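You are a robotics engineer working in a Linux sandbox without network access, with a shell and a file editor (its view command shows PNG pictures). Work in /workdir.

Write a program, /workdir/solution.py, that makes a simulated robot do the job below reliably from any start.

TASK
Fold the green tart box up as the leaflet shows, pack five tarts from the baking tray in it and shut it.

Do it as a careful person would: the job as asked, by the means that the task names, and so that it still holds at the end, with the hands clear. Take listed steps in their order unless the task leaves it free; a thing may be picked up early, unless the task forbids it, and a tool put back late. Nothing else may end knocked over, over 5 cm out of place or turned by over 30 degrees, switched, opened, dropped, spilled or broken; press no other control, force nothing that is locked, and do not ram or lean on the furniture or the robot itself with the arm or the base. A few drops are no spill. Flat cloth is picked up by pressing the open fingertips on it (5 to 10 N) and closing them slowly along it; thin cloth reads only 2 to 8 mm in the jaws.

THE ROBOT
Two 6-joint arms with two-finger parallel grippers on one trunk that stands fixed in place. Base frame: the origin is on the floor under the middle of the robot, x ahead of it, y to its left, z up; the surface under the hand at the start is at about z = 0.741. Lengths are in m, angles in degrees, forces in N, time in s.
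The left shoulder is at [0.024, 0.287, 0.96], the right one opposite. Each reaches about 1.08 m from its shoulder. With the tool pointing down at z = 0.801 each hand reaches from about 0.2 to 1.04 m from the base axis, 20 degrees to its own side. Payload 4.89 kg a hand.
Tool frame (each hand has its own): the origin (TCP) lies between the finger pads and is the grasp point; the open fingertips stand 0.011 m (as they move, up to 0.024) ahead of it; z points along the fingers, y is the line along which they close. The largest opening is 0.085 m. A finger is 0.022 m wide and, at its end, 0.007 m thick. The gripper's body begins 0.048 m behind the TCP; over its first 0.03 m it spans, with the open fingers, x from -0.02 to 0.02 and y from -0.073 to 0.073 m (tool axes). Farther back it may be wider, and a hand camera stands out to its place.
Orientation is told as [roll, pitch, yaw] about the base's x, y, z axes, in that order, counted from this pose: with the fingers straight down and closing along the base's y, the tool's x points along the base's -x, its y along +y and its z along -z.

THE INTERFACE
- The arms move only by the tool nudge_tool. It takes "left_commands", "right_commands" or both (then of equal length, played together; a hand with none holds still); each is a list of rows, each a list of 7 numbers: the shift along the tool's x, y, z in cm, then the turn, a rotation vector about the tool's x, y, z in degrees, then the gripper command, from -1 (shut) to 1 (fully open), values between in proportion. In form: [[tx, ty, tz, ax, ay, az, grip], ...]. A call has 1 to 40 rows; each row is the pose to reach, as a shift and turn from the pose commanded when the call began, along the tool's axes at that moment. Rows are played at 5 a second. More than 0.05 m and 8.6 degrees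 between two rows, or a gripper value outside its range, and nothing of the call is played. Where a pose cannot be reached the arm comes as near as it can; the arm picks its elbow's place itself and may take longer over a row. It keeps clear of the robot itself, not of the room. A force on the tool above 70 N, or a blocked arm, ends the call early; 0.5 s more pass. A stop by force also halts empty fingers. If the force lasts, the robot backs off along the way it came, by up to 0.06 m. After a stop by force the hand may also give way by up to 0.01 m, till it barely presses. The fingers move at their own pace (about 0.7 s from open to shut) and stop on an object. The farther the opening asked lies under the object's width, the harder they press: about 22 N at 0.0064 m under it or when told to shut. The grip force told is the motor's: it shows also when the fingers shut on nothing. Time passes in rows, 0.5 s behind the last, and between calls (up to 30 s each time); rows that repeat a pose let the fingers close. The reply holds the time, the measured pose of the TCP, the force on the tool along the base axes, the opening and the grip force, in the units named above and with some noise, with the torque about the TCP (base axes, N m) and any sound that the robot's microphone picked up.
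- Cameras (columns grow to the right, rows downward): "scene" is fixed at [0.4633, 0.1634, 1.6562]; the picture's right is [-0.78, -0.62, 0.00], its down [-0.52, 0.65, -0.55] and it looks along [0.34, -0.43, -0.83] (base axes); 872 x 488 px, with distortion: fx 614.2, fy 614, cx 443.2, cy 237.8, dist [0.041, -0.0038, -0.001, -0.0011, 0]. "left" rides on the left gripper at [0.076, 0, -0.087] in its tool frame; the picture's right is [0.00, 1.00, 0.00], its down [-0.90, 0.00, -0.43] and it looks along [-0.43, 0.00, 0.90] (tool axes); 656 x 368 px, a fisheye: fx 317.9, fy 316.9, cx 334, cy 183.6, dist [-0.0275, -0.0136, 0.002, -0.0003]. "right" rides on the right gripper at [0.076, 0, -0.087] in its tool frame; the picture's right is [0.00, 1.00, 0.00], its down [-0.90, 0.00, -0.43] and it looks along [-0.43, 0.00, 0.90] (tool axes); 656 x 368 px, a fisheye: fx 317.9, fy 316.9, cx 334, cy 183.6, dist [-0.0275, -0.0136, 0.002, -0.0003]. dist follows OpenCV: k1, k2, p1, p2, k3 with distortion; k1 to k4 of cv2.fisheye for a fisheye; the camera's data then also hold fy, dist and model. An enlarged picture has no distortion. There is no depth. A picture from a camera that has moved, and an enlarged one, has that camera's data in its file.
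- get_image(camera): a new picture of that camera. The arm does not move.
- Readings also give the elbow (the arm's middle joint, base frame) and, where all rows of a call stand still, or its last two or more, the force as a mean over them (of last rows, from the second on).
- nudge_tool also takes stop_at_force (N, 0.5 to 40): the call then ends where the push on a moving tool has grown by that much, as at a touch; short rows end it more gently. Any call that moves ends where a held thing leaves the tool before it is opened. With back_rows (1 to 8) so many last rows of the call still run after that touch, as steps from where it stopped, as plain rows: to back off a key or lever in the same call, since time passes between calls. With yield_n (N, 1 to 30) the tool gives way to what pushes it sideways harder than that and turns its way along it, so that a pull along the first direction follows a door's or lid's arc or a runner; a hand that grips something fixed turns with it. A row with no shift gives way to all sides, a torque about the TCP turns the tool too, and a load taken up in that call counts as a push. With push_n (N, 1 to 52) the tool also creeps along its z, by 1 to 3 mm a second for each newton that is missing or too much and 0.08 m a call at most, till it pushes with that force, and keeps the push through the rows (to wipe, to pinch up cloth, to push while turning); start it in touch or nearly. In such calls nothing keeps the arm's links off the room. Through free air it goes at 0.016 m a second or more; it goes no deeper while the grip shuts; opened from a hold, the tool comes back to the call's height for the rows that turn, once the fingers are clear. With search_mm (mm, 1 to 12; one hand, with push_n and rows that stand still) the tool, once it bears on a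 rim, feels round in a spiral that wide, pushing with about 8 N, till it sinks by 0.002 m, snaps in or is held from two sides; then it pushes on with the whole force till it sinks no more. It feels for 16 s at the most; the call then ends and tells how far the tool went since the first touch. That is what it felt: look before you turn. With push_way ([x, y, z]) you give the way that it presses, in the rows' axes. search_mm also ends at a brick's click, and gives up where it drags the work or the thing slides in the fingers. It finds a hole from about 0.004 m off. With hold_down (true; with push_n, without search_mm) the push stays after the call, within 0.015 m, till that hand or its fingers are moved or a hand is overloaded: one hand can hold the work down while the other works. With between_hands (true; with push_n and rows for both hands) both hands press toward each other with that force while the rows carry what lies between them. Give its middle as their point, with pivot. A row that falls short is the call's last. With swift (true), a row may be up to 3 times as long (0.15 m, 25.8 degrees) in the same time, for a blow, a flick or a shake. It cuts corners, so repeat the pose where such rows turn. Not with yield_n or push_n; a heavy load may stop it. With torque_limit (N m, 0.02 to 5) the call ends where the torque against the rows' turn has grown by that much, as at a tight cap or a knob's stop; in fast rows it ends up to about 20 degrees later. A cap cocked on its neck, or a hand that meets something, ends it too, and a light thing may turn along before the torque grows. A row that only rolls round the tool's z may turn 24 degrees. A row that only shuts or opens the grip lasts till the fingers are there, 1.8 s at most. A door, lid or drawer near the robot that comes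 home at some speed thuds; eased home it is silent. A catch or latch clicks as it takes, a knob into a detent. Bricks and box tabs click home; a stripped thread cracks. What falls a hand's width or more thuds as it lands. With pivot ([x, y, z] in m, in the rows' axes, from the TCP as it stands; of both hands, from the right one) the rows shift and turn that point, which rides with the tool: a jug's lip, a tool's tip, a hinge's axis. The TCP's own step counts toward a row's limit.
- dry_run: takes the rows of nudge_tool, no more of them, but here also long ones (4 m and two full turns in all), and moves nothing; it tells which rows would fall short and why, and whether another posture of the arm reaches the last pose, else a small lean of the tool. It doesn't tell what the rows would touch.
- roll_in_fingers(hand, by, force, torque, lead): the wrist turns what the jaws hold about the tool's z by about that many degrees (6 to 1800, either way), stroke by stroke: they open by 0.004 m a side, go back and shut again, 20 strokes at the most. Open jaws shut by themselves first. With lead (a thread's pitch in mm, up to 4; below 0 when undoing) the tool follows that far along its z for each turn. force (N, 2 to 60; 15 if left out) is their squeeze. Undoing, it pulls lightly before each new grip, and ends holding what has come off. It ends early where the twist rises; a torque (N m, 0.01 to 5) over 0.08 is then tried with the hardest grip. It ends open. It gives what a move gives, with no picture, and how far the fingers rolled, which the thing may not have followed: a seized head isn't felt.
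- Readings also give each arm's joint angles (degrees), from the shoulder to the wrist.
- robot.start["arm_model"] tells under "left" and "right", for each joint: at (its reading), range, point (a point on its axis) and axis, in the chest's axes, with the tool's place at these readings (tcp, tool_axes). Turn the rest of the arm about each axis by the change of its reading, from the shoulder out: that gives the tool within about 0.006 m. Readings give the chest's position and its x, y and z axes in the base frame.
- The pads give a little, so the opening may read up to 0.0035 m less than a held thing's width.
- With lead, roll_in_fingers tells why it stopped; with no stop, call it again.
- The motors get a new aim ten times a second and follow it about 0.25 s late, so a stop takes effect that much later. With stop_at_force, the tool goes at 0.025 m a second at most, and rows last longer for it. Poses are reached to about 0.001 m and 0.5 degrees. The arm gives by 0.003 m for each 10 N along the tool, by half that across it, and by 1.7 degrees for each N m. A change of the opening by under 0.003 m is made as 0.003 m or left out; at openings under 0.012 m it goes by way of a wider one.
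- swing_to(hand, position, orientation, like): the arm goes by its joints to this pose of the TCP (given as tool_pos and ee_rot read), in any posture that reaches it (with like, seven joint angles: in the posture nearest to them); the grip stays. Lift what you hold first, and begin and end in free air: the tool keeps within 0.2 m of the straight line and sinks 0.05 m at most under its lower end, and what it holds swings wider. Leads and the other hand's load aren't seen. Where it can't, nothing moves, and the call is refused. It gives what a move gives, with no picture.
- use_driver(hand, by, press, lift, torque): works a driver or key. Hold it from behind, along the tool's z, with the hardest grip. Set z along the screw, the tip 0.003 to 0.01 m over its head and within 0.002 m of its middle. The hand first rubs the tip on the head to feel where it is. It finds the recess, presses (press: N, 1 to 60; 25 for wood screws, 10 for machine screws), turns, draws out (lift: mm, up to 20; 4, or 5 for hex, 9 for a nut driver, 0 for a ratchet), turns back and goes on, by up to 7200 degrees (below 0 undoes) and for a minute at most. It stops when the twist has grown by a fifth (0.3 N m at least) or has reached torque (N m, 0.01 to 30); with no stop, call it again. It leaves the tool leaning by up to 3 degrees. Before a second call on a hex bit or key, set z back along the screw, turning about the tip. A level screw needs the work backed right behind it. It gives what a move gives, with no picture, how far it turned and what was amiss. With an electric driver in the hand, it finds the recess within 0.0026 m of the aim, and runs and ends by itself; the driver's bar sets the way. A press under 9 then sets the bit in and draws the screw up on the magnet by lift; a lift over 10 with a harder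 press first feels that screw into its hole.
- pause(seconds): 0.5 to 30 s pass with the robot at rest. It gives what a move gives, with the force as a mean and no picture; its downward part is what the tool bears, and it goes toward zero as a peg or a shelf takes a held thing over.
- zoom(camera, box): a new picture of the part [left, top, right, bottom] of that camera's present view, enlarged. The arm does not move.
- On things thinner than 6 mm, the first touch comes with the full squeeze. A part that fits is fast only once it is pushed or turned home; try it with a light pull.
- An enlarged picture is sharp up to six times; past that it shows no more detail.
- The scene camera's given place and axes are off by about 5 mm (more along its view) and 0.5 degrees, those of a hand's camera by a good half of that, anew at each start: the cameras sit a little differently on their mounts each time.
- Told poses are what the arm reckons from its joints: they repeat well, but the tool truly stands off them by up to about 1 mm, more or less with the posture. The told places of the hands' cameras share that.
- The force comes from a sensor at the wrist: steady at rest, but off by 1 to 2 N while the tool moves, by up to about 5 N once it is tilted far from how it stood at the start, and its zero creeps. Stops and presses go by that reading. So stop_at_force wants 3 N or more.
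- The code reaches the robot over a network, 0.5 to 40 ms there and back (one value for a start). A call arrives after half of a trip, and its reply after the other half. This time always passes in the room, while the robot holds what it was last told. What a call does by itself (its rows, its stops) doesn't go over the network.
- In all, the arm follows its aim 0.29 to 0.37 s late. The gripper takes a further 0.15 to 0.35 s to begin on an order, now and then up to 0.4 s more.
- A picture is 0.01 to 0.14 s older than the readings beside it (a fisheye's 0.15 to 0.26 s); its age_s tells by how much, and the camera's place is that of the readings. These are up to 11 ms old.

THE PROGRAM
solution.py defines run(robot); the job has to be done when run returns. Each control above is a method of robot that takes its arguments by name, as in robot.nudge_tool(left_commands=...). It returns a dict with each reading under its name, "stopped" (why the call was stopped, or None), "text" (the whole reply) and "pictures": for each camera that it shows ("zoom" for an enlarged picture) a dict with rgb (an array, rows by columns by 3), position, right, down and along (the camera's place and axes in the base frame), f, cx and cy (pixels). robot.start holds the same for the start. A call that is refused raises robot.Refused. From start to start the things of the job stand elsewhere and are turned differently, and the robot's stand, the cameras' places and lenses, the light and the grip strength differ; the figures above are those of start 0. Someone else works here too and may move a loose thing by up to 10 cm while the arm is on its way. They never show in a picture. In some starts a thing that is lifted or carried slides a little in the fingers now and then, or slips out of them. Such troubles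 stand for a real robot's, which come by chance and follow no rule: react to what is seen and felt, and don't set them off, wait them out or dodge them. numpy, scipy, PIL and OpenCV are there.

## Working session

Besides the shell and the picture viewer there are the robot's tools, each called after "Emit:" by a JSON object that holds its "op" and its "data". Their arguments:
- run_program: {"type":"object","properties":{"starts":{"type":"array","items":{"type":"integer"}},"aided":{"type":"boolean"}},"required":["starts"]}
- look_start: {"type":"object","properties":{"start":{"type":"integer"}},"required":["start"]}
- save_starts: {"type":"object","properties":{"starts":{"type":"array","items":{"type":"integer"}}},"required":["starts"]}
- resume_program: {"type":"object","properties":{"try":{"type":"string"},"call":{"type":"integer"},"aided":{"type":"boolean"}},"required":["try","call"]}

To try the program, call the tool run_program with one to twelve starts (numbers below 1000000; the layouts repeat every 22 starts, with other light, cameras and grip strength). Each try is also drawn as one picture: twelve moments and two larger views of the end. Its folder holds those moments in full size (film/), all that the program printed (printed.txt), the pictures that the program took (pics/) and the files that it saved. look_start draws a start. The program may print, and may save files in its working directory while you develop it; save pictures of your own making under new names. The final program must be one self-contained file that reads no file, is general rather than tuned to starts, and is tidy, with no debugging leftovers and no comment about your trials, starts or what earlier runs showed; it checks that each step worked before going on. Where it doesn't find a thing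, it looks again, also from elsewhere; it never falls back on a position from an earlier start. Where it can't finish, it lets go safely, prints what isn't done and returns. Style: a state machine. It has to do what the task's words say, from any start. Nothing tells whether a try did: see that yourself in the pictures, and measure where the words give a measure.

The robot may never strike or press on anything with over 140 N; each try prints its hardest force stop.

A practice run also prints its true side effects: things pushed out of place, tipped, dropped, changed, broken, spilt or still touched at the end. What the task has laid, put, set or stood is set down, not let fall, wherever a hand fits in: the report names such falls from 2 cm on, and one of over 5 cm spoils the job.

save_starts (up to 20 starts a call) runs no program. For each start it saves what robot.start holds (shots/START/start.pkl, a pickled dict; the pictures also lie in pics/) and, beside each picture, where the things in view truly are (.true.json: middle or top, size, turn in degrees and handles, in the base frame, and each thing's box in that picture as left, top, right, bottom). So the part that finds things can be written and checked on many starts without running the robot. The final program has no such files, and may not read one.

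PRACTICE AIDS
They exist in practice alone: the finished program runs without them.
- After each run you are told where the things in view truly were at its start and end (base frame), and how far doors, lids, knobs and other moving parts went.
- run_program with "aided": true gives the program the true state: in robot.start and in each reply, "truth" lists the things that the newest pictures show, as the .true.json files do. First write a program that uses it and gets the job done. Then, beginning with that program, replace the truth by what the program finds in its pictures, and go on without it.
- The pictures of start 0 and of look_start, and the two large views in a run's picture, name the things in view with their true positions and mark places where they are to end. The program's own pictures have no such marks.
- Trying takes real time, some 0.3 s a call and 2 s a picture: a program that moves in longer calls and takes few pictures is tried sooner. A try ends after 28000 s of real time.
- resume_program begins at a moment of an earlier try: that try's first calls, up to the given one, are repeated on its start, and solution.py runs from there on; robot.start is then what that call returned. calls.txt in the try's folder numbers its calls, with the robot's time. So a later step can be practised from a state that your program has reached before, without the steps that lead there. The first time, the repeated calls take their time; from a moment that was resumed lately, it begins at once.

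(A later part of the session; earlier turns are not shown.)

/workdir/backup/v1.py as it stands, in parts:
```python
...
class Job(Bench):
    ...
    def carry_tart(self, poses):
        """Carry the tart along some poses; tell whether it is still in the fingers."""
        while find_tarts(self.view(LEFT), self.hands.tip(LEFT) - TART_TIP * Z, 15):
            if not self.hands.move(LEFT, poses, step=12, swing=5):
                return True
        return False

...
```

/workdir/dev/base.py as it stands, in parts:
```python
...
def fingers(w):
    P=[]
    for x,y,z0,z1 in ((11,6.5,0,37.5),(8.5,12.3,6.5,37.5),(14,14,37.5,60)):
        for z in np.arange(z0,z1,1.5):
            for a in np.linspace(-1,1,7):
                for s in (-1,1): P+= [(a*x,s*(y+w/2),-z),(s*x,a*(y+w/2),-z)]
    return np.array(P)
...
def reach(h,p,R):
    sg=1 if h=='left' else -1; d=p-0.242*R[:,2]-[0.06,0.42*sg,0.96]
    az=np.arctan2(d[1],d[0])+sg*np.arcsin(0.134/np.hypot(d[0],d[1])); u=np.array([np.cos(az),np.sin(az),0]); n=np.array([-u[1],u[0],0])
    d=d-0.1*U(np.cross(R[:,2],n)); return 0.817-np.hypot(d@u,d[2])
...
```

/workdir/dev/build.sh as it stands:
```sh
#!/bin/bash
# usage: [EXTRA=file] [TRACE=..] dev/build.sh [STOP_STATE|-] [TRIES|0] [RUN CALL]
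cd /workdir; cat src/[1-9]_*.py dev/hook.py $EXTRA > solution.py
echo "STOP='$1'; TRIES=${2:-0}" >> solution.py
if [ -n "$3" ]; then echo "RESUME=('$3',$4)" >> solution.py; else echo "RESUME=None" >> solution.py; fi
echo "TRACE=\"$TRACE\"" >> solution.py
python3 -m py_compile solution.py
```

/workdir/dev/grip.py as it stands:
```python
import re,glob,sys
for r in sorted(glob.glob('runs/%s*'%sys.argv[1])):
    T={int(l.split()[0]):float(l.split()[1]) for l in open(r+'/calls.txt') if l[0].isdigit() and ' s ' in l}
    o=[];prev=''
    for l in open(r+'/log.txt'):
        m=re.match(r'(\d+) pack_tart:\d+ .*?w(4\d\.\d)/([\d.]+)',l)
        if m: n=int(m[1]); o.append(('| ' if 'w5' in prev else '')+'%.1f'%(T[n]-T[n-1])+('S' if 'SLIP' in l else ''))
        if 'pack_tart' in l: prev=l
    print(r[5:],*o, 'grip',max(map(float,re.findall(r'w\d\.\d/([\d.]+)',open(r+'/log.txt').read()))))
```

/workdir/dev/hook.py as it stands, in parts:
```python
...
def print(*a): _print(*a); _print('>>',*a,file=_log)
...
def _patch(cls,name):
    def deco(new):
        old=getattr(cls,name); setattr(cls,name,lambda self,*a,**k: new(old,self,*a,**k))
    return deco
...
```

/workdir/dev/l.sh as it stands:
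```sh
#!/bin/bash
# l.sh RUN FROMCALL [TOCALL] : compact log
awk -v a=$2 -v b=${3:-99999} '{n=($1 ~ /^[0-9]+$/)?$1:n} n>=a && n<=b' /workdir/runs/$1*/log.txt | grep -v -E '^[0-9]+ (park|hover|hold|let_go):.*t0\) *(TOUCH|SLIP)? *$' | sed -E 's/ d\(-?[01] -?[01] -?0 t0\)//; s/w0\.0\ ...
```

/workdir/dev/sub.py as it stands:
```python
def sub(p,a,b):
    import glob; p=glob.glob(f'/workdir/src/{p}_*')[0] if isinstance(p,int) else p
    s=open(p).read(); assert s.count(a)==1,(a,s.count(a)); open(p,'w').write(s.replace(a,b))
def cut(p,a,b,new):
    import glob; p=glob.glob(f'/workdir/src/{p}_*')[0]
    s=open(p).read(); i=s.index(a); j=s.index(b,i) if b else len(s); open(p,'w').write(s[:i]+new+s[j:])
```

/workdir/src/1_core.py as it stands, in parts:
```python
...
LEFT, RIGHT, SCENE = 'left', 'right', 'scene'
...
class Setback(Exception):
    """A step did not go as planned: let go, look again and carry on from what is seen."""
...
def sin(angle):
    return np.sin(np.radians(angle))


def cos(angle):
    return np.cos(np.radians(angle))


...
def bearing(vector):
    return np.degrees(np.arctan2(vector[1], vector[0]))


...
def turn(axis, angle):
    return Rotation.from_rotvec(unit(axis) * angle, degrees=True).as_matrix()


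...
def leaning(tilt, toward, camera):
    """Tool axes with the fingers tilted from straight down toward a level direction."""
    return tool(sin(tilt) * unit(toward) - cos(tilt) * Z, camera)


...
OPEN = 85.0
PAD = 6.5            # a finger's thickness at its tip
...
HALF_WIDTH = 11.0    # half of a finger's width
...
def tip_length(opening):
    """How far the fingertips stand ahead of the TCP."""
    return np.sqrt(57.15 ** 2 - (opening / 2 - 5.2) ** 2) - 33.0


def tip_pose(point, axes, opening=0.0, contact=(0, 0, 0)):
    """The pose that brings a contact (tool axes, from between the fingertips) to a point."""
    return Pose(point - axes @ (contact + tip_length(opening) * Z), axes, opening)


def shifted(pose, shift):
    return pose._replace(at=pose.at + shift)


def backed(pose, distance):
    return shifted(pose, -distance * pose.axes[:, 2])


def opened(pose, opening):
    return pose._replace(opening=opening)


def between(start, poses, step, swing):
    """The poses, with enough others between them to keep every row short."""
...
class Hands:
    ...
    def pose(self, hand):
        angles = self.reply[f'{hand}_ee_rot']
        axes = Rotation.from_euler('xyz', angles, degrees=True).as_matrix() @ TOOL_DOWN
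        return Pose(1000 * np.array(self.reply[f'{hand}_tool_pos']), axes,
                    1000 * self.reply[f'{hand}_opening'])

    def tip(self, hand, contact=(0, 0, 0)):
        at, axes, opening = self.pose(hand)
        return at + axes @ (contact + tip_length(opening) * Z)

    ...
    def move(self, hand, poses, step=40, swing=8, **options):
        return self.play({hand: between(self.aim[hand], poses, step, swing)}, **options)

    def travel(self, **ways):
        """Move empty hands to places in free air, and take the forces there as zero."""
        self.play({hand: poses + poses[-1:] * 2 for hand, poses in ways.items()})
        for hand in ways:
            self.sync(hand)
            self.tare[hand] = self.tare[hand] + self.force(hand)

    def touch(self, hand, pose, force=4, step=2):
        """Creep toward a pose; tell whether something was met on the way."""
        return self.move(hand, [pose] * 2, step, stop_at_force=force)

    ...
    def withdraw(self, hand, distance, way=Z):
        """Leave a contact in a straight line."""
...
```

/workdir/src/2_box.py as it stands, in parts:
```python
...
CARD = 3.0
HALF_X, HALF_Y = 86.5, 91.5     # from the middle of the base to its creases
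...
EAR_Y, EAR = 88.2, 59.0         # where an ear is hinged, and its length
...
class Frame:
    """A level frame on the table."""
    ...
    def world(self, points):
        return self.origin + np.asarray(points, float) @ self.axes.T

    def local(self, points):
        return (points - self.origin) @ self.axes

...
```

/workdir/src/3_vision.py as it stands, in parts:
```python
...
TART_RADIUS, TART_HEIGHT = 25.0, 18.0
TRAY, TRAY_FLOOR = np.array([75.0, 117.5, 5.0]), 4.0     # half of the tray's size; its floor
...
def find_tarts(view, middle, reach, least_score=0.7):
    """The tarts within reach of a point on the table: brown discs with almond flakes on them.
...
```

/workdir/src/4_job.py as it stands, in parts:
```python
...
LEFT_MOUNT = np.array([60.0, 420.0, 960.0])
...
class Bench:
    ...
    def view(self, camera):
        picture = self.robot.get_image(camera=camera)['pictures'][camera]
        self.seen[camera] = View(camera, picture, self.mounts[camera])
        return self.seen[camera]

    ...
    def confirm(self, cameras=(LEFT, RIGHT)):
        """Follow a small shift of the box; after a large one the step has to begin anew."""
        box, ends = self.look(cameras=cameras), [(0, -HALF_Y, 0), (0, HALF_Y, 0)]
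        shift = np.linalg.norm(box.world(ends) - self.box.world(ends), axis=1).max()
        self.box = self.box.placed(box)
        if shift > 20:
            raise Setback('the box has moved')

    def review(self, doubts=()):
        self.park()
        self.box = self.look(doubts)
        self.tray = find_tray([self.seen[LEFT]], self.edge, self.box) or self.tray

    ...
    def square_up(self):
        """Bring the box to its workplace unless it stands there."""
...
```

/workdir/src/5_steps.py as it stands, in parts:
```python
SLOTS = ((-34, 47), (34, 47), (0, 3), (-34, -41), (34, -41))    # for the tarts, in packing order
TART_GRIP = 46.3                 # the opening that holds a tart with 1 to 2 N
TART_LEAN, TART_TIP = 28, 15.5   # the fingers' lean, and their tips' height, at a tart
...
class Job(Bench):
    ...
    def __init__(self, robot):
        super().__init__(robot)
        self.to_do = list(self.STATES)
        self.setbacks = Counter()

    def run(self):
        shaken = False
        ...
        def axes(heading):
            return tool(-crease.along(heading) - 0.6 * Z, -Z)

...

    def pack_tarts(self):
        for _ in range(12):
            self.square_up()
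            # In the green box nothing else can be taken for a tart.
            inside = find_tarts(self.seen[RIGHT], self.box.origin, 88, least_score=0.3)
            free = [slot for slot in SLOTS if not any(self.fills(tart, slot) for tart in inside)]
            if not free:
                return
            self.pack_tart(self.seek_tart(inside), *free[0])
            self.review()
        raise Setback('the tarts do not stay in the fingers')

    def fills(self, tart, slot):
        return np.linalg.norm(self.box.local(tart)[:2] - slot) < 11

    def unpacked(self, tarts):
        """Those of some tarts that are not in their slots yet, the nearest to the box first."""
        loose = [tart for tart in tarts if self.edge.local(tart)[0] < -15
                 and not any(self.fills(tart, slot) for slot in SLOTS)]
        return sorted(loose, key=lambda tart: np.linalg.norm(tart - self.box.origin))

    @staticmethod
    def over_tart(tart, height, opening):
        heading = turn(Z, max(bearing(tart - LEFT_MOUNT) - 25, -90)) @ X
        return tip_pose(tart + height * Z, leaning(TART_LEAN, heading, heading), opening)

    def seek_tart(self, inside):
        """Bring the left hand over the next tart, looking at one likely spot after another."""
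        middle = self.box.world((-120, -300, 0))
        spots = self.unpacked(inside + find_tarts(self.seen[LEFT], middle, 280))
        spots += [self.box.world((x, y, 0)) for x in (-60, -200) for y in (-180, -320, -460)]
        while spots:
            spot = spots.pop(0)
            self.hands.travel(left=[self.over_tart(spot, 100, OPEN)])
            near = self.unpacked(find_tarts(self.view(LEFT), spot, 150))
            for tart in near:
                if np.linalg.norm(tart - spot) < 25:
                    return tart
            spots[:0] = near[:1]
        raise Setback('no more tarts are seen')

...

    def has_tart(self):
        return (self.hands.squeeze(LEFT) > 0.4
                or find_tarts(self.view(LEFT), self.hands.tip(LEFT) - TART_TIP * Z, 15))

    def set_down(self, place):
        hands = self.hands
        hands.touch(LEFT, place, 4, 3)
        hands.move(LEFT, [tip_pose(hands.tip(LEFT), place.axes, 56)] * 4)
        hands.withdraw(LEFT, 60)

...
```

View /workdir/runs/073_start15/film.png

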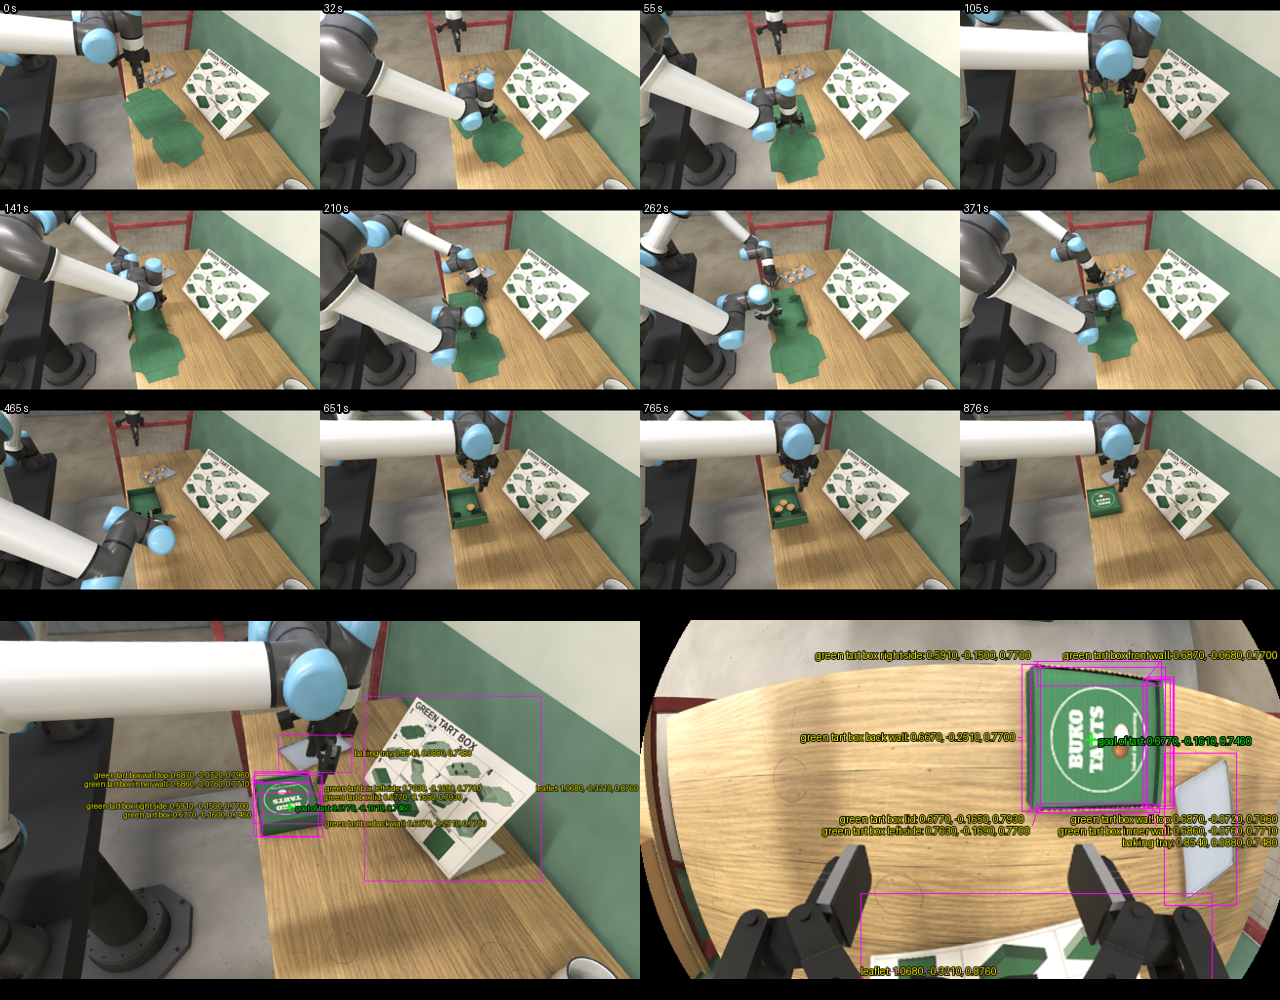

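```bash
cd /workdir && cat > /tmp/e.py <<'E'
exec(open('/workdir/dev/sub.py').read())
cut(5,'    def pack_tarts(self):','    def has_tart(self):','''    def pack_tarts(self):
        for _ in range(12):
            self.square_up()
            # In the green box nothing else can be taken for a tart.
            inside = find_tarts(self.seen[RIGHT], self.box.origin, 88, least_score=0.3)
            if sum(map(self.clears_lid, inside)) >= len(SLOTS):
                return
            free = [slot for slot in SLOTS if not any(self.fills(tart, slot) for tart in inside)]
            self.pack_tart(*self.seek_tart(inside), free[0])
            self.review()
        raise Setback('the tarts do not stay in the fingers')

    def clears_lid(self, tart):
        """Whether a tart lies in the box, where neither wings nor flap will come down on it."""
        x, y, _ = self.box.local(tart)
        return abs(x) < 48 and -50 < y < 60

    def fills(self, tart, slot):
        return np.linalg.norm(self.box.local(tart)[:2] - slot) < 8

    def stance(self, tart, others=()):
        """The left hand's axes for taking or leaving a tart, and the room round its fingers."""
        def room(axes):
            sideways = np.abs(Frame(tart, bearing(axes[:, 1])).local([tart, *others])[:, :2])
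            gaps = np.maximum(np.abs(sideways - (37, 0)) - (PAD, HALF_WIDTH + 2), 0)
            return min(np.linalg.norm(gaps, axis=1).min() - TART_RADIUS, 3)

        x, y, _ = self.box.local(tart)
        if abs(x) < HALF_X and abs(y) < HALF_Y:
            # The hand leans away from the walls, or its knuckles would come down on them.
            lean = np.interp(y, (-56, -42), (8, TART_LEAN))
            choices = [self.box.axes @ turn(Y, -0.235 * x) @ leaning(lean, Y, Y)]
        else:
            # The more nearly the fingers point away from the arm's mount, the farther they reach.
            outward = (tart - LEFT_MOUNT) * (1, 1, 0)
            ways = [turn(Z, -angle) @ outward for angle in (25, 12, 40, 55, 70, 85, 100)
                    if angle < 30 or np.linalg.norm(outward) < 900 + 110 * cos(angle)]
            choices = [leaning(TART_LEAN, way, way) for way in ways]
        best = max(choices, key=room)
        return best, room(best)

    def unpacked(self, tarts):
        """Those of some tarts that are not in their slots yet, the handiest first."""
        def effort(tart):
            return -min(self.stance(tart, tarts)[1], 0), np.linalg.norm(tart - self.box.origin)

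        return sorted((tart for tart in tarts if self.edge.local(tart)[0] < -15
                       and not any(self.fills(tart, slot) for slot in SLOTS)), key=effort)

    def seek_tart(self, inside):
        """Look at one likely spot after another. Returns a tart, and the axes to take it with."""
        if strays := self.unpacked(inside):
            return strays[0], self.stance(strays[0], inside)[0]
        seen = find_tarts(self.seen[LEFT], self.box.world((-120, -300, 0)), 280)
        spots = [*self.unpacked(self.outside(seen)), self.tray.origin - TRAY_FLOOR * Z]
        spots += [self.box.world((x, y, 0)) for x in (-60, -200) for y in (-180, -320, -460)]
        for spot in spots:
            for _ in range(3):
                self.hands.travel(left=[tip_pose(spot + 100 * Z, self.stance(spot)[0], OPEN)])
                near = self.unpacked(self.outside(find_tarts(self.view(LEFT), spot, 150)))
                if not near:
                    break
                if np.linalg.norm(near[0] - spot) < 90:
                    return near[0], self.stance(near[0], near)[0]
                spot = near[0]
        raise Setback('no more tarts are seen')

    def outside(self, tarts):
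        return [tart for tart in tarts if np.abs(self.box.local(tart)).max() > HALF_Y]

    def pack_tart(self, tart, axes, slot):
        """Try to bring one tart to a slot. The look that follows shows what came of it."""
        hands = self.hands
        hands.travel(left=[tip_pose(tart + height * Z, axes, 61) for height in (100, 100, 48)])
        still = find_tarts(self.view(LEFT), tart, 12, least_score=0.5)
        if not still or hands.touch(LEFT, tip_pose(still[0] + TART_TIP * Z, axes, 61), 4, 3):
            hands.withdraw(LEFT, 60)
            return
        # The fingers overshoot a long stroke, and need some seconds to settle on soft food.
        for opening, rows in ((TART_GRIP + 5, 5), (TART_GRIP, 18)):
            grip = tip_pose(still[0] + TART_TIP * Z, axes, opening)
            hands.move(LEFT, [grip] * rows)
        try:
            hands.move(LEFT, [shifted(grip, 58 * Z)] * 2, step=8)
            self.confirm([RIGHT])
            spot = self.box.world((*slot, TART_TIP + CARD - TRAY_FLOOR + 1.5 * (slot[0] != 0)))
            place = tip_pose(spot, self.stance(spot)[0], TART_GRIP)
            before = (max(self.box.local(tart)[1], -125) - slot[1]) * self.box.axes[:, 1]
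            for shift in (before + 58 * Z, 58 * Z, 26 * Z):
                if not self.has_tart():
                    return
                hands.move(LEFT, [shifted(place, shift)], step=12, swing=5)
        except Setback:
            hands.move(LEFT, [shifted(grip, lift * Z) for lift in (58, 26)], step=12, swing=5)
            self.set_down(grip)
            raise
        self.set_down(place)

''')
E
python3 /tmp/e.py; python3 --version; grep -n "===== pack" runs/073_start{15,12}/log.txt | cut -c1-80
```

```text
Python 3.13.15
runs/073_start15/log.txt:231:===== pack_tarts 261 t=582 NS89 NB84 BW33 NF90 NW94
runs/073_start12/log.txt:236:===== pack_tarts 269 t=598 NB84 NS89 NW96 BW32 NF90
```

```bash
cd /workdir && cat > /tmp/e.py <<'E'
exec(open('/workdir/dev/sub.py').read())
cut(5,'    def pack_tarts(self):','    def stance(self','''    def pack_tarts(self):
        for _ in range(12):
            self.square_up()
            # In the green box nothing else can be taken for a tart.
            inside = find_tarts(self.seen[RIGHT], self.box.origin, 88, least_score=0.3)
            if sum(map(self.clears_lid, inside)) >= len(SLOTS):
                return
            strays = [tart for tart in inside if self.tries_at(tart) < 2
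                      and min(self.apart(tart, slot) for slot in SLOTS) > 8]
            tart, near = (strays[0], inside) if strays else self.seek_tart()
            free = [slot for slot in SLOTS
                    if all(other is tart or self.apart(other, slot) > 46 for other in inside)]
            if not free:
                raise Setback('the box has no room for another tart')
            self.tried.append(tart)
            self.pack_tart(tart, self.stance(tart, near)[0], free[0])
            self.review()
        raise Setback('the tarts do not stay in the fingers')

    def clears_lid(self, tart):
        """Whether a tart lies in the box, where neither wings nor flap will come down on it."""
        x, y, _ = self.box.local(tart)
        return abs(x) < 48 and -50 < y < 60

    def apart(self, tart, slot):
        return np.linalg.norm(self.box.local(tart)[:2] - slot)

    def in_box(self, tart):
        return np.all(np.abs(self.box.local(tart)[:2]) < (HALF_X, HALF_Y))

    def tries_at(self, tart):
        return sum(np.linalg.norm(tart - spot) < 10 for spot in self.tried)

''')
sub(5,'''        x, y, _ = self.box.local(tart)
        if abs(x) < HALF_X and abs(y) < HALF_Y:
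            # The hand leans away from the walls, or its knuckles would come down on them.
''','''        if self.in_box(tart):
            # The hand leans away from the walls, or its knuckles would come down on them.
            x, y, _ = self.box.local(tart)
''')
cut(5,'    def unpacked(self','        # The fingers overshoot','''    def unpacked(self, view, middle, reach):
        """The tarts that a view shows outside the box, the handiest first."""
        def effort(tart):
            return (self.tries_at(tart), -min(self.stance(tart, tarts)[1], 0),
                    np.linalg.norm(tart - self.box.origin))

        tarts = [tart for tart in find_tarts(view, middle, reach)
                 if self.edge.local(tart)[0] < -15 and not self.in_box(tart)]
        return sorted(tarts, key=effort)

    def seek_tart(self):
        """Look closely at one likely spot after another. Returns a tart, and those round it."""
        spots = self.unpacked(self.seen[LEFT], self.box.world((-120, -300, 0)), 280)
        spots += [self.tray.origin - TRAY_FLOOR * Z]
        spots += [self.box.world((x, y, 0)) for x in (-20, -180) for y in (-170, -310, -450)]
        for spot in spots:
            for _ in range(3):
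                self.hands.travel(left=[backed(tip_pose(spot, self.stance(spot)[0], OPEN), 140)])
                near = self.unpacked(self.view(LEFT), spot, 150)
                if not near:
                    break
                if np.linalg.norm(near[0] - spot) < 30:
                    return near[0], near
                spot = near[0]
        raise Setback('no more tarts are seen')

    def pack_tart(self, tart, axes, slot):
        """Try to bring one tart to a slot. The look that follows shows what came of it."""
        def over(spot, height, opening=61):
            return tip_pose(spot + height * Z, axes, opening)

        hands = self.hands
        hands.travel(left=[over(tart, 80)])
        blocked = hands.touch(LEFT, over(tart, 48), 4, 5)
        still = find_tarts(self.view(LEFT), tart, 12)
        if blocked or not still or hands.touch(LEFT, over(still[0], TART_TIP), 4, 3):
            hands.withdraw(LEFT, 60)
            return
''')
sub(5,"grip = tip_pose(still[0] + TART_TIP * Z, axes, opening)","grip = over(still[0], TART_TIP, opening)")
sub(5,"""        self.setbacks = Counter()
""","""        self.setbacks = Counter()
        self.tried = []
""")
E
python3 /tmp/e.py; cat > dev/x2.py <<'E'

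# ---- experiment: let the tart slip at given places on the way
SLIPS=globals().get('SLIPS',{})
_cnt=[0]
@_patch(Job,'pack_tart')
def _(old,self,tart,axes,slot):
    _cnt[0]+=1; print('try',_cnt[0],self.box.local(tart),'heading %.0f'%bearing(axes[:,2]),slot)
    self._slip=SLIPS.get(_cnt[0]); self._leg=0
    return old(self,tart,axes,slot)
@_patch(Job,'has_tart')
def _(old,self):
    self._leg+=1
    if self._slip and self._leg==2:
        H=self.hands; d=self.box.world((*self._slip,0))-H.tip(LEFT); d[2]=0
        H.move(LEFT,[shifted(H.aim[LEFT],d)],step=12); H.move(LEFT,[opened(H.aim[LEFT],53)]*3); H.move(LEFT,[opened(H.aim[LEFT],TART_GRIP)]*3)
    return old(self)
E
echo "SLIPS={1:(-34,-57),6:(0,-25),9:(34,-66)}" > /tmp/sl.py; EXTRA="/tmp/sl.py dev/x2.py" dev/build.sh shut_lid 2 073_start15 261
```

```text
(no output)
```

Emit:
{"op": "resume_program", "data": {"try": "073_start15", "call": 261, "aided": true}}

```text
start 15: the program ran to its end; ended at 909 s after 184 calls; force stops 0; side effects: tart was dropped, not set down; tart was dropped, not set down; tart was let fall 6 cm into its place; tart was let fall 6 cm into its place; picture: runs/074_start15/film.png
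truly, at the start (base frame, m): green tart box middle [0.717, -0.23, 0.745], turned -167.0 degrees; tart middle [0.864, 0.053, 0.758], turned 76.0 degrees; green tart box inside top [0.717, -0.232, 0.746], turned -167.0 degrees; tart middle [0.772, 0.102, 0.758], turned -74.0 degrees; tart middle [0.792, 0.032, 0.758], turned -24.0 degrees; tart middle [0.917, 0.143, 0.758], turned 126.0 degrees; tart middle [0.844, 0.122, 0.758], turned 26.0 degrees; green tart box right side middle [0.608, -0.256, 0.745], turned to 0.0 degrees (shut 90.0, open 0.0); green tart box right back ear middle [0.635, -0.37, 0.745], turned to 0.0 degrees (shut 90.0, open 0.0); green tart box back wall middle [0.744, -0.345, 0.745], turned to -0.0 degrees (shut 90.0, open 0.0); green tart box right front ear middle [0.581, -0.142, 0.745], turned to -0.0 degrees (shut 90.0, open 0.0); green tart box right lid wing middle [0.671, -0.48, 0.745], turned to 0.0 degrees (shut 90.0, open 0.0); green tart box front wall middle [0.69, -0.116, 0.745], turned to -0.0 degrees (shut 90.0, open 0.0); green tart box lid middle [0.77, -0.454, 0.745], turned to 0.0 degrees (shut 90.0, open 0.0); green tart box left side middle [0.826, -0.205, 0.745], turned to 0.0 degrees (shut 90.0, open 0.0); green tart box wall top middle [0.683, -0.088, 0.745], turned to -0.0 degrees (shut 90.0, open 0.0)
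truly, at the end (base frame, m): green tart box middle [0.676, -0.163, 0.745], turned 173.0 degrees; tart middle [0.704, -0.212, 0.757], turned -73.0 degrees; green tart box inside top [0.676, -0.164, 0.746], turned 173.0 degrees; tart middle [0.636, -0.206, 0.757], turned -122.0 degrees; tart middle [0.678, -0.166, 0.757], turned 16.0 degrees; tart middle [0.714, -0.127, 0.757], turned -25.0 degrees; tart middle [0.637, -0.14, 0.756], turned -106.0 degrees; green tart box lid flap middle [0.645, -0.426, 0.904], turned to 55.9 degrees (shut 90.0, open 0.0); green tart box left lid wing middle [0.734, -0.361, 0.845], turned to 92.9 degrees (shut 90.0, open 0.0); green tart box lid middle [0.653, -0.362, 0.828], turned to 7.3 degrees (shut 90.0, open 0.0); baking tray middle [0.854, 0.088, 0.748], turned -74.0 degrees; green tart box right lid wing middle [0.574, -0.343, 0.845], turned to 94.5 degrees (shut 90.0, open 0.0); green tart box left back ear middle [0.724, -0.26, 0.771], turned to 83.7 degrees (shut 90.0, open 0.0); green tart box back wall middle [0.663, -0.275, 0.759], turned to 32.7 degrees (shut 90.0, open 0.0); green tart box right back ear middle [0.607, -0.246, 0.771], turned to 83.7 degrees (shut 90.0, open 0.0); green tart box left side middle [0.762, -0.173, 0.77], turned to 88.9 degrees (shut 90.0, open 0.0)
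truly, parts that move: green tart box right side turns from 90 (shut) to 0 (open) degrees: 0 at the start, 0 to 155.1 on the way, 88.9 at the end; green tart box right back ear turns from 90 (shut) to 0 (open) degrees: 0 at the start, -59.6 to 150.8 on the way, 83.7 at the end; green tart box back wall turns from 90 (shut) to 0 (open) degrees: -0 at the start, -0.3 to 90.5 on the way, 32.7 at the end; green tart box right front ear turns from 90 (shut) to 0 (open) degrees: -0 at the start, -59.7 to 148.7 on the way, 89.6 at the end; green tart box right lid wing turns from 90 (shut) to 0 (open) degrees: 0 at the start, 0 to 162 on the way, 94.5 at the end; green tart box front wall turns from 90 (shut) to 0 (open) degrees: -0 at the start, -0 to 90.6 on the way, 89.4 at the end; green tart box lid turns from 90 (shut) to 0 (open) degrees: 0 at the start, -1.4 to 20.3 on the way, 7.3 at the end; green tart box left side turns from 90 (shut) to 0 (open) degrees: 0 at the start, 0 to 150 on the way, 88.9 at the end
try 1 [ -89.  -207.6    0. ] heading -53 (-34, 47)
try 2 [-36.3 -57.8   0. ] heading -50 (-34, 47)
try 3 [-35.3 -57.7   0. ] heading -51 (-34, 47)
try 4 [ -62.9 -272.1    0. ] heading -49 (34, 47)
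try 5 [-159.9 -235.3    0. ] heading -50 (0, 3)
try 6 [-172.8 -263.     0. ] heading -35 (0, 3)
try 7 [ -1.1 -24.3   0. ] heading -96 (0, 3)
try 8 [-131.9 -301.4    0. ] heading -46 (-34, -41)
try 9 [-202.1 -329.9    0. ] heading -43 (34, -41)
pack_tarts: no more tarts are seen
pack_tarts: no more tarts are seen
Not done: pack tarts, shut lid
calls 445 real 262 FL56 FWG93 LID7 NW94 WT85 FB84 BW33 FW89 IW94 FF90 NF90 FS89 NS89 NB84
```

```bash
cd /workdir && dev/l.sh 074_start15 261 | grep -v LOOK | grep -E 'T\(|TOUCH|SLIP|>>|SHORT' | cut -c1-140
```

```text
>> try 1 [ -89.  -207.6    0. ] heading -53 (-34, 47)
270 pack_tart:1328 L(-89.4 -207.6 74.2)w47.1/1.2 F(1 0 -1) T(-90 -207 73)
272 pack_tart:1336 L(-34.8 -125.2 74.3)w47.1/1.0 F(1 0 -1) NS89 T(-35 -125 74 t8)
273 pack_tart:1334 L(-35.3 -57.8 75.2)w47.1/1.4 F(0 0 -0) T(-35 -57 74 t8)
274 pack_tart:1334 L(-35.1 -58.2 75.7)w53.6/0.1 F(0 0 -0) T(-35 -58 13)
>> try 2 [-36.3 -57.8   0. ] heading -50 (-34, 47)
286 pack_tart:1328 L(-33.7 -59.0 33.6)w46.5/0.1 F(0 0 -1) SLIP
>> try 3 [-35.3 -57.7   0. ] heading -51 (-34, 47)
299 pack_tart:1328 L(-34.6 -56.6 73.4)w46.7/1.4 F(0 0 -1) T(-33 -58 72)
302 pack_tart:1336 L(-33.6 47.6 74.2)w46.7/0.8 F(0 0 0) T(-33 47 72 t19)
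303 pack_tart:1336 L(-34.3 48.1 42.9)w46.7/0.7 F(0 1 0) T(-34 46 40 t19)
304 set_down:1349 L(-34.5 47.6 16.6)w46.7/1.4 F(1 0 2) T(-34 45 14) SLIP
>> try 4 [ -62.9 -272.1    0. ] heading -49 (34, 47)
318 pack_tart:1328 L(-61.7 -274.3 74.3)w47.1/0.8 F(1 -1 -1) T(-62 -274 74)
320 pack_tart:1336 L(33.3 -126.1 74.1)w47.1/1.7 F(1 0 -1) T(34 -125 74 t8)
321 pack_tart:1336 L(33.3 46.0 74.4)w47.1/1.1 F(1 0 -1) T(34 47 74 t8)
322 pack_tart:1336 L(33.4 46.0 42.7)w47.1/1.0 F(1 1 -1) T(34 47 42 t8)
323 set_down:1349 L(33.5 46.1 16.8)w47.1/1.2 F(2 0 0) T(34 47 16 t7)
324 set_down:1350 L(33.7 46.3 17.5)w55.7/0.1 F(2 0 -0) T(35 47 14)
>> try 5 [-159.9 -235.3    0. ] heading -50 (0, 3)
332 pack_tart:1318 L(-160.2 -236.6 48.6)w60.7/0.1 F(1 0 0) T(-174 -264 15)
>> try 6 [-172.8 -263.     0. ] heading -35 (0, 3)
345 pack_tart:1326 L(-172.6 -262.4 15.8)w47.1/1.9 F(1 0 1) T(-172 -262 16)
346 pack_tart:1328 L(-172.8 -262.8 73.7)w47.1/1.1 F(1 0 -1) T(-172 -263 73)
348 pack_tart:1336 L(-1.4 -125.4 73.6)w47.1/1.4 F(1 1 -0) T(-1 -125 73)
349 pack_tart:1334 L(-1.0 -25.4 73.5)w47.1/1.3 F(1 0 -0) T(-1 -25 72)
350 pack_tart:1334 L(-1.0 -26.0 74.5)w53.6/0.1 F(1 0 -0) T(-1 -25 14)
>> try 7 [ -1.1 -24.3   0. ] heading -96 (0, 3)
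365 pack_tart:1336 L(-1.0 2.9 72.4)w47.1/1.4 F(0 0 -0) T(0 2 71)
366 pack_tart:1336 L(-0.9 2.8 40.6)w47.1/1.1 F(1 0 0) T(0 2 39)
367 set_down:1349 L(-1.2 3.0 15.2)w47.1/1.6 F(1 0 1) T(0 2 14)
>> try 8 [-131.9 -301.4    0. ] heading -46 (-34, -41)
381 pack_tart:1328 L(-131.2 -304.3 73.7)w47.1/1.6 F(1 0 -0) T(-133 -303 73)
384 pack_tart:1336 L(-34.7 -42.0 73.8)w47.1/1.6 F(1 0 -1) T(-35 -40 74 t8)
385 pack_tart:1336 L(-34.8 -41.9 41.4)w47.1/1.5 F(1 0 0) T(-35 -40 41 t8)
386 set_down:1349 L(-35.0 -42.3 16.1)w47.1/1.6 F(0 1 1) T(-35 -40 16 t7)
>> try 9 [-202.1 -329.9    0. ] heading -43 (34, -41)
399 pack_tart:1326 L(-200.8 -334.0 15.6)w47.6/0.5 F(1 0 1) SLIP
401 pack_tart:1328 L(-199.7 -333.5 74.0)w47.6/0.6 F(1 1 -0) T(-201 -332 74)
404 pack_tart:1334 L(33.0 -66.7 74.6)w47.6/1.0 F(2 0 -0) T(33 -64 74 t8)
405 pack_tart:1334 L(33.1 -67.3 75.5)w53.1/0.1 F(2 0 0) T(41 -18 13 t177)
>> pack_tarts: no more tarts are seen
>> pack_tarts: no more tarts are seen
>> Not done: pack tarts, shut lid
>> calls 445 real 262 FL56 FWG93 LID7 NW94 WT85 FB84 BW33 FW89 IW94 FF90 NF90 FS89 NS89 NB84
```

```bash
cd /workdir && ls runs/074_start15/pics | tail -22 | tr '\n' ' '; f=$(ls runs/074_start15/pics/*right.png | tail -1); python3 -c "
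from PIL import Image
im=Image.open('$f').crop((360,20,620,220)).resize((780,600),Image.BICUBIC); im.save('/tmp/m.png')"
```

```text
472_left.json 472_left.png 474_left.json 474_left.png 478_left.json 478_left.png 479_right.json 479_right.png 482_left.json 482_left.png 484_left.json 484_left.png 486_left.json 486_left.png 488_left.json 488_left.png 490_left.json 490_left.png 492_left.json 492_left.png 494_left.json 494_left.png 
```

View /tmp/m.png

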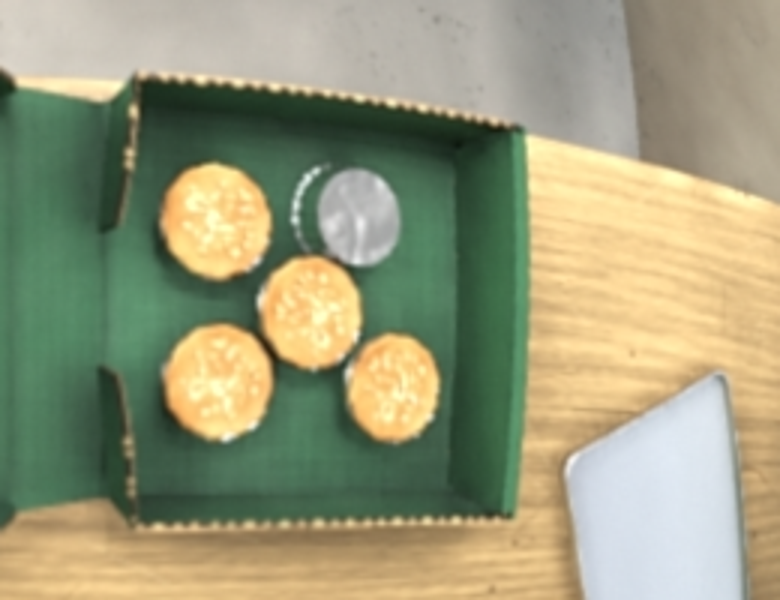

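```bash
cd /workdir && cat > /tmp/e.py <<'E'
exec(open('/workdir/dev/sub.py').read())
cut(5,'    def pack_tart(self','    def has_tart(self):','''    def pack_tart(self, tart, axes, slot):
        """Try to bring one tart to a slot. The look that follows shows what came of it."""
        hands, grip = self.hands, self.take_tart(tart, axes)
        if not grip:
            return
        try:
            hands.move(LEFT, [self.raised(grip)] * 2, step=8)
            self.confirm([RIGHT])
        except Setback:
            self.set_down(grip)
            raise
        spot = self.box.world((*slot, TART_TIP + CARD - TRAY_FLOOR + 1.5 * (slot[0] != 0)))
        place = tip_pose(spot, self.stance(spot)[0], TART_GRIP)
        gate = shifted(place, (max(self.box.local(tart)[1], -155) - slot[1]) * self.box.axes[:, 1])
        for start, end in ((grip, gate), (gate, place)):
            if not self.has_tart():
                return
            hands.move(LEFT, [self.raised(pose) for pose in between(start, [end], 9, 5)], step=10)
        if self.has_tart():
            self.set_down(place)

    def take_tart(self, tart, axes):
        """Close the fingers lightly on a tart. Returns their pose, or None if they got no room."""
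        def over(spot, height, opening=61):
            return tip_pose(spot + height * Z, axes, opening)

        hands = self.hands
        height = TART_TIP - HALF_WIDTH * (sin(TART_LEAN) - axes[2, 0])
        hands.travel(left=[over(tart, 80)])
        blocked = hands.touch(LEFT, over(tart, 48), 4, 5)
        still = find_tarts(self.view(LEFT), tart, 12)
        if blocked or not still or hands.touch(LEFT, over(still[0], height), 4, 3):
            hands.withdraw(LEFT, 60)
            return None
        # The fingers overshoot a long stroke, and need some seconds to settle on soft food.
        for opening, rows in ((TART_GRIP + 5, 5), (TART_GRIP, 18)):
            hands.move(LEFT, [over(still[0], height, opening)] * rows)
        return over(still[0], height, TART_GRIP)

    def raised(self, pose):
        """A pose raised just enough to carry a tart over the others, or over a wall."""
        x, y, _ = self.box.local(backed(pose, -tip_length(pose.opening)).at)
        past_wall = max(abs(x) - HALF_X, abs(y) - EAR_Y)
        return shifted(pose, np.interp(past_wall, (-47, -38, 45, 67), (28, 58, 58, 28)) * Z)

''')
E
python3 /tmp/e.py; echo "SLIPS={1:(-34,-57)}" > /tmp/sl.py; sed -i 's/H.move(LEFT,\[shifted(H.aim\[LEFT\],d)\],step=12)/H.move(LEFT,[shifted(H.aim[LEFT],30*Z),shifted(H.aim[LEFT],d+30*Z)],step=12)/' dev/x2.py; EXTRA="/tmp/sl.py dev/x2.py" dev/build.sh shut_lid 2 073_start15 261
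```

```text
(no output)
```

```bash
cd /workdir && cat > /tmp/e.py <<'E'
exec(open('/workdir/dev/sub.py').read())
cut(5,'    def pack_tart(self','    def take_tart(self','''    def pack_tart(self, tart, axes, slot):
        """Try to bring one tart to a slot. The look that follows shows what came of it."""
        grip = self.take_tart(tart, axes)
        if not grip:
            return
        try:
            self.hands.move(LEFT, [self.raised(grip)] * 2, step=8)
            self.confirm([RIGHT])
            spot = self.box.world((*slot, TART_TIP + CARD - TRAY_FLOOR + 1.5 * (slot[0] != 0)))
            place = tip_pose(spot, self.stance(spot)[0], TART_GRIP)
            run_in = slot[1] - max(self.box.local(tart)[1], -155)
            for goal in (shifted(place, -run_in * self.box.axes[:, 1]), place):
                if not self.has_tart():
                    return
                self.carry_tart(goal)
        except Setback:
            self.carry_tart(grip)
            self.set_down(grip)
            raise
        if self.has_tart():
            self.set_down(place)

''')
sub(5,'''    def has_tart(self):''','''    def carry_tart(self, goal):
        start = self.hands.aim[LEFT]
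        level = between(shifted(start, (goal.at - start.at) * Z), [goal], 9, 5)
        self.hands.move(LEFT, [self.raised(pose) for pose in level], step=10)

    def has_tart(self):''')
E
python3 /tmp/e.py; EXTRA="/tmp/sl.py dev/x2.py" dev/build.sh shut_lid 2 073_start15 261
```

```text
(no output)
```

Emit:
{"op": "resume_program", "data": {"try": "073_start15", "call": 261, "aided": true}}

```text
start 15: the program ran to its end; ended at 826 s after 116 calls; force stops 0; side effects: none; picture: runs/075_start15/film.png
truly, at the start (base frame, m): green tart box middle [0.717, -0.23, 0.745], turned -167.0 degrees; tart middle [0.864, 0.053, 0.758], turned 76.0 degrees; green tart box inside top [0.717, -0.232, 0.746], turned -167.0 degrees; tart middle [0.772, 0.102, 0.758], turned -74.0 degrees; tart middle [0.792, 0.032, 0.758], turned -24.0 degrees; tart middle [0.917, 0.143, 0.758], turned 126.0 degrees; tart middle [0.844, 0.122, 0.758], turned 26.0 degrees; green tart box right side middle [0.608, -0.256, 0.745], turned to 0.0 degrees (shut 90.0, open 0.0); green tart box right back ear middle [0.635, -0.37, 0.745], turned to 0.0 degrees (shut 90.0, open 0.0); green tart box back wall middle [0.744, -0.345, 0.745], turned to -0.0 degrees (shut 90.0, open 0.0); green tart box right front ear middle [0.581, -0.142, 0.745], turned to -0.0 degrees (shut 90.0, open 0.0); green tart box right lid wing middle [0.671, -0.48, 0.745], turned to 0.0 degrees (shut 90.0, open 0.0); green tart box front wall middle [0.69, -0.116, 0.745], turned to -0.0 degrees (shut 90.0, open 0.0); green tart box lid middle [0.77, -0.454, 0.745], turned to 0.0 degrees (shut 90.0, open 0.0); green tart box left side middle [0.826, -0.205, 0.745], turned to 0.0 degrees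 (shut 90.0, open 0.0); green tart box wall top middle [0.683, -0.088, 0.745], turned to -0.0 degrees (shut 90.0, open 0.0)
truly, at the end (base frame, m): green tart box middle [0.676, -0.161, 0.745], turned 174.0 degrees; tart middle [0.703, -0.212, 0.757], turned -82.0 degrees; green tart box inside top [0.676, -0.163, 0.746], turned 174.0 degrees; tart middle [0.636, -0.203, 0.757], turned -123.0 degrees; tart middle [0.676, -0.165, 0.757], turned 29.0 degrees; tart middle [0.716, -0.126, 0.757], turned -22.0 degrees; tart middle [0.648, -0.119, 0.757], turned 74.0 degrees; green tart box lid flap middle [0.646, -0.425, 0.904], turned to 55.9 degrees (shut 90.0, open 0.0); green tart box left lid wing middle [0.735, -0.36, 0.845], turned to 92.9 degrees (shut 90.0, open 0.0); green tart box lid middle [0.654, -0.361, 0.828], turned to 7.2 degrees (shut 90.0, open 0.0); green tart box right lid wing middle [0.575, -0.342, 0.845], turned to 94.5 degrees (shut 90.0, open 0.0); green tart box wall top middle [0.686, -0.073, 0.796], turned to 84.8 degrees (shut 90.0, open 0.0); green tart box left back ear middle [0.724, -0.258, 0.771], turned to 83.6 degrees (shut 90.0, open 0.0); green tart box back wall middle [0.663, -0.274, 0.759], turned to 32.6 degrees (shut 90.0, open 0.0); green tart box front wall middle [0.686, -0.07, 0.77], turned to 89.4 degrees (shut 90.0, open 0.0); green tart box inner wall middle [0.686, -0.077, 0.771], turned to 94.4 degrees (shut 90.0, open 0.0)
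truly, parts that move: green tart box right side turns from 90 (shut) to 0 (open) degrees: 0 at the start, 0 to 88.9 on the way, 88.9 at the end; green tart box right back ear turns from 90 (shut) to 0 (open) degrees: 0 at the start, 0 to 83.7 on the way, 83.7 at the end; green tart box back wall turns from 90 (shut) to 0 (open) degrees: -0 at the start, -0 to 32.7 on the way, 32.6 at the end; green tart box right front ear turns from 90 (shut) to 0 (open) degrees: -0 at the start, -0 to 89.6 on the way, 89.6 at the end; green tart box right lid wing turns from 90 (shut) to 0 (open) degrees: 0 at the start, 0 to 94.5 on the way, 94.5 at the end; green tart box front wall turns from 90 (shut) to 0 (open) degrees: -0 at the start, -0 to 89.4 on the way, 89.4 at the end; green tart box lid turns from 90 (shut) to 0 (open) degrees: 0 at the start, 0 to 7.6 on the way, 7.2 at the end; green tart box left side turns from 90 (shut) to 0 (open) degrees: 0 at the start, 0 to 88.9 on the way, 88.9 at the end
try 1 [ -89.1 -206.6    0. ] heading -53 (-34, 47)
try 2 [-34.6 -57.4   0. ] heading -51 (-34, 47)
try 3 [ -64.  -270.5    0. ] heading -49 (34, 47)
try 4 [-160.9 -232.2    0. ] heading -50 (0, 3)
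try 5 [-133.3 -298.5    0. ] heading -46 (-34, -41)
try 6 [-100.8 -239.4    0. ] heading -50 (-34, -41)
try 7 [-203.4 -327.6    0. ] heading -43 (34, -41)
calls 377 real 189 FL56 FWG93 LID7 NW94 WT85 FB84 BW33 FW89 IW94 NF90 FS89 NS89 NB84
```

```bash
cd /workdir && dev/l.sh 075_start15 261 | grep -v LOOK | grep -E 'T\(|TOUCH|SLIP|>>|SHORT' | cut -c1-140
```

```text
>> try 1 [ -89.1 -206.6    0. ] heading -53 (-34, 47)
270 pack_tart:1317 L(-90.1 -206.9 43.4)w47.1/1.2 F(0 0 -1) T(-90 -206 43)
272 carry_tart:1360 L(-35.4 -155.0 43.7)w47.1/0.8 F(0 0 -1) NS89 T(-35 -155 44 t8)
273 pack_tart:1323 L(-34.4 -57.5 73.4)w47.1/1.2 F(1 0 -0) NB84 T(-34 -57 72 t8)
274 pack_tart:1323 L(-34.5 -56.1 74.4)w53.6/0.1 F(1 0 -0) T(-34 -60 13)
>> try 2 [-34.6 -57.4   0. ] heading -51 (-34, 47)
285 take_tart:1348 L(-33.5 -58.2 12.4)w46.7/1.6 F(0 0 -0) T(-31 -58 14)
286 pack_tart:1317 L(-33.6 -58.5 70.1)w47.1/0.8 F(0 0 -1) T(-32 -58 72)
288 carry_tart:1360 L(-34.4 -58.4 74.9)w46.7/0.9 F(0 1 -0) T(-33 -59 77 t20)
289 carry_tart:1360 L(-33.9 46.3 63.3)w46.7/1.4 F(0 0 0) T(-32 46 65 t20)
290 set_down:1368 L(-33.8 46.7 15.9)w46.7/1.0 F(0 0 0) T(-32 46 17 t10)
291 set_down:1369 L(-33.5 46.1 16.5)w56.8/0.1 F(0 0 0) T(-33 48 13)
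>> try 3 [ -64.  -270.5    0. ] heading -49 (34, 47)
304 pack_tart:1317 L(-67.5 -269.7 43.2)w47.1/0.9 F(0 0 -1) d(0 1 1 t0) T(-67 -270 42)
306 carry_tart:1360 L(33.8 -155.4 44.1)w47.1/1.4 F(1 0 -0) T(33 -156 43 t8)
307 carry_tart:1360 L(33.8 46.4 64.3)w47.1/1.1 F(1 1 -1) T(34 46 64 t8)
308 set_down:1368 L(34.0 46.6 16.8)w47.1/1.5 F(1 1 -0) T(34 46 16 t8)
309 set_down:1369 L(34.8 46.3 16.8)w55.7/0.1 F(1 0 -0) T(35 46 13)
>> try 4 [-160.9 -232.2    0. ] heading -50 (0, 3)
321 take_tart:1348 L(-163.2 -231.7 16.3)w50.8/1.7 F(1 -1 0) d(1 1 1 t0) SLIP
323 pack_tart:1317 L(-163.1 -231.7 44.1)w47.1/1.6 F(1 -1 -0) d(1 1 1 t0) T(-164 -231 42)
325 carry_tart:1360 L(-1.1 -154.8 42.9)w47.1/1.1 F(1 0 -1) T(-2 -154 41)
326 carry_tart:1360 L(-0.9 2.9 42.4)w47.1/1.3 F(1 -1 -0) T(-1 4 42)
327 set_down:1368 L(-0.8 2.8 14.9)w47.1/1.5 F(1 0 -0) T(0 4 13)
>> try 5 [-133.3 -298.5    0. ] heading -46 (-34, -41)
336 take_tart:1341 L(-136.3 -297.7 47.6)w60.7/0.1 F(0 -1 1) d(1 0 1 t0) T(-105 -239 14)
>> try 6 [-100.8 -239.4    0. ] heading -50 (-34, -41)
350 pack_tart:1317 L(-103.4 -238.0 43.5)w47.1/2.1 F(1 0 -0) d(1 0 1 t0) T(-105 -237 43)
353 carry_tart:1360 L(-35.6 -40.9 44.9)w47.1/1.0 F(1 0 -1) T(-35 -40 45 t8)
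354 set_down:1368 L(-35.7 -40.9 17.4)w47.1/1.2 F(1 0 -0) T(-36 -39 16 t8)
355 set_down:1369 L(-36.2 -40.5 17.9)w56.8/0.0 F(1 0 0) T(-36 -39 13)
>> try 7 [-203.4 -327.6    0. ] heading -43 (34, -41)
368 pack_tart:1317 L(-205.7 -326.9 43.8)w47.1/0.9 F(0 0 -1) d(1 0 1 t0) T(-207 -326 42)
370 carry_tart:1360 L(32.7 -154.5 46.1)w47.1/1.6 F(1 1 -1) T(32 -153 45 t8)
371 carry_tart:1360 L(32.6 -40.3 46.7)w47.1/1.1 F(1 1 -0) T(32 -39 46 t8)
372 set_down:1368 L(32.4 -40.5 18.2)w47.1/1.3 F(1 1 -1) T(33 -39 17 t8)
373 set_down:1369 L(32.4 -40.5 19.7)w55.7/0.1 F(1 1 -0) T(33 -39 13)
>> calls 377 real 189 FL56 FWG93 LID7 NW94 WT85 FB84 BW33 FW89 IW94 NF90 FS89 NS89 NB84
```

```bash
cd /workdir && cat > /tmp/e.py <<'E'
exec(open('/workdir/dev/sub.py').read())
sub(5,"max(abs(x) - HALF_X, abs(y) - EAR_Y)","max(abs(x) - HALF_X, abs(y - CARD) - HALF_Y)")
E
python3 /tmp/e.py; sed -i "s/pack_tart:/(?:pack|take|carry)_tart:/; s/if 'pack_tart' in l/if '_tart' in l/" dev/grip.py; dev/build.sh - 0
```

```text
(no output)
```

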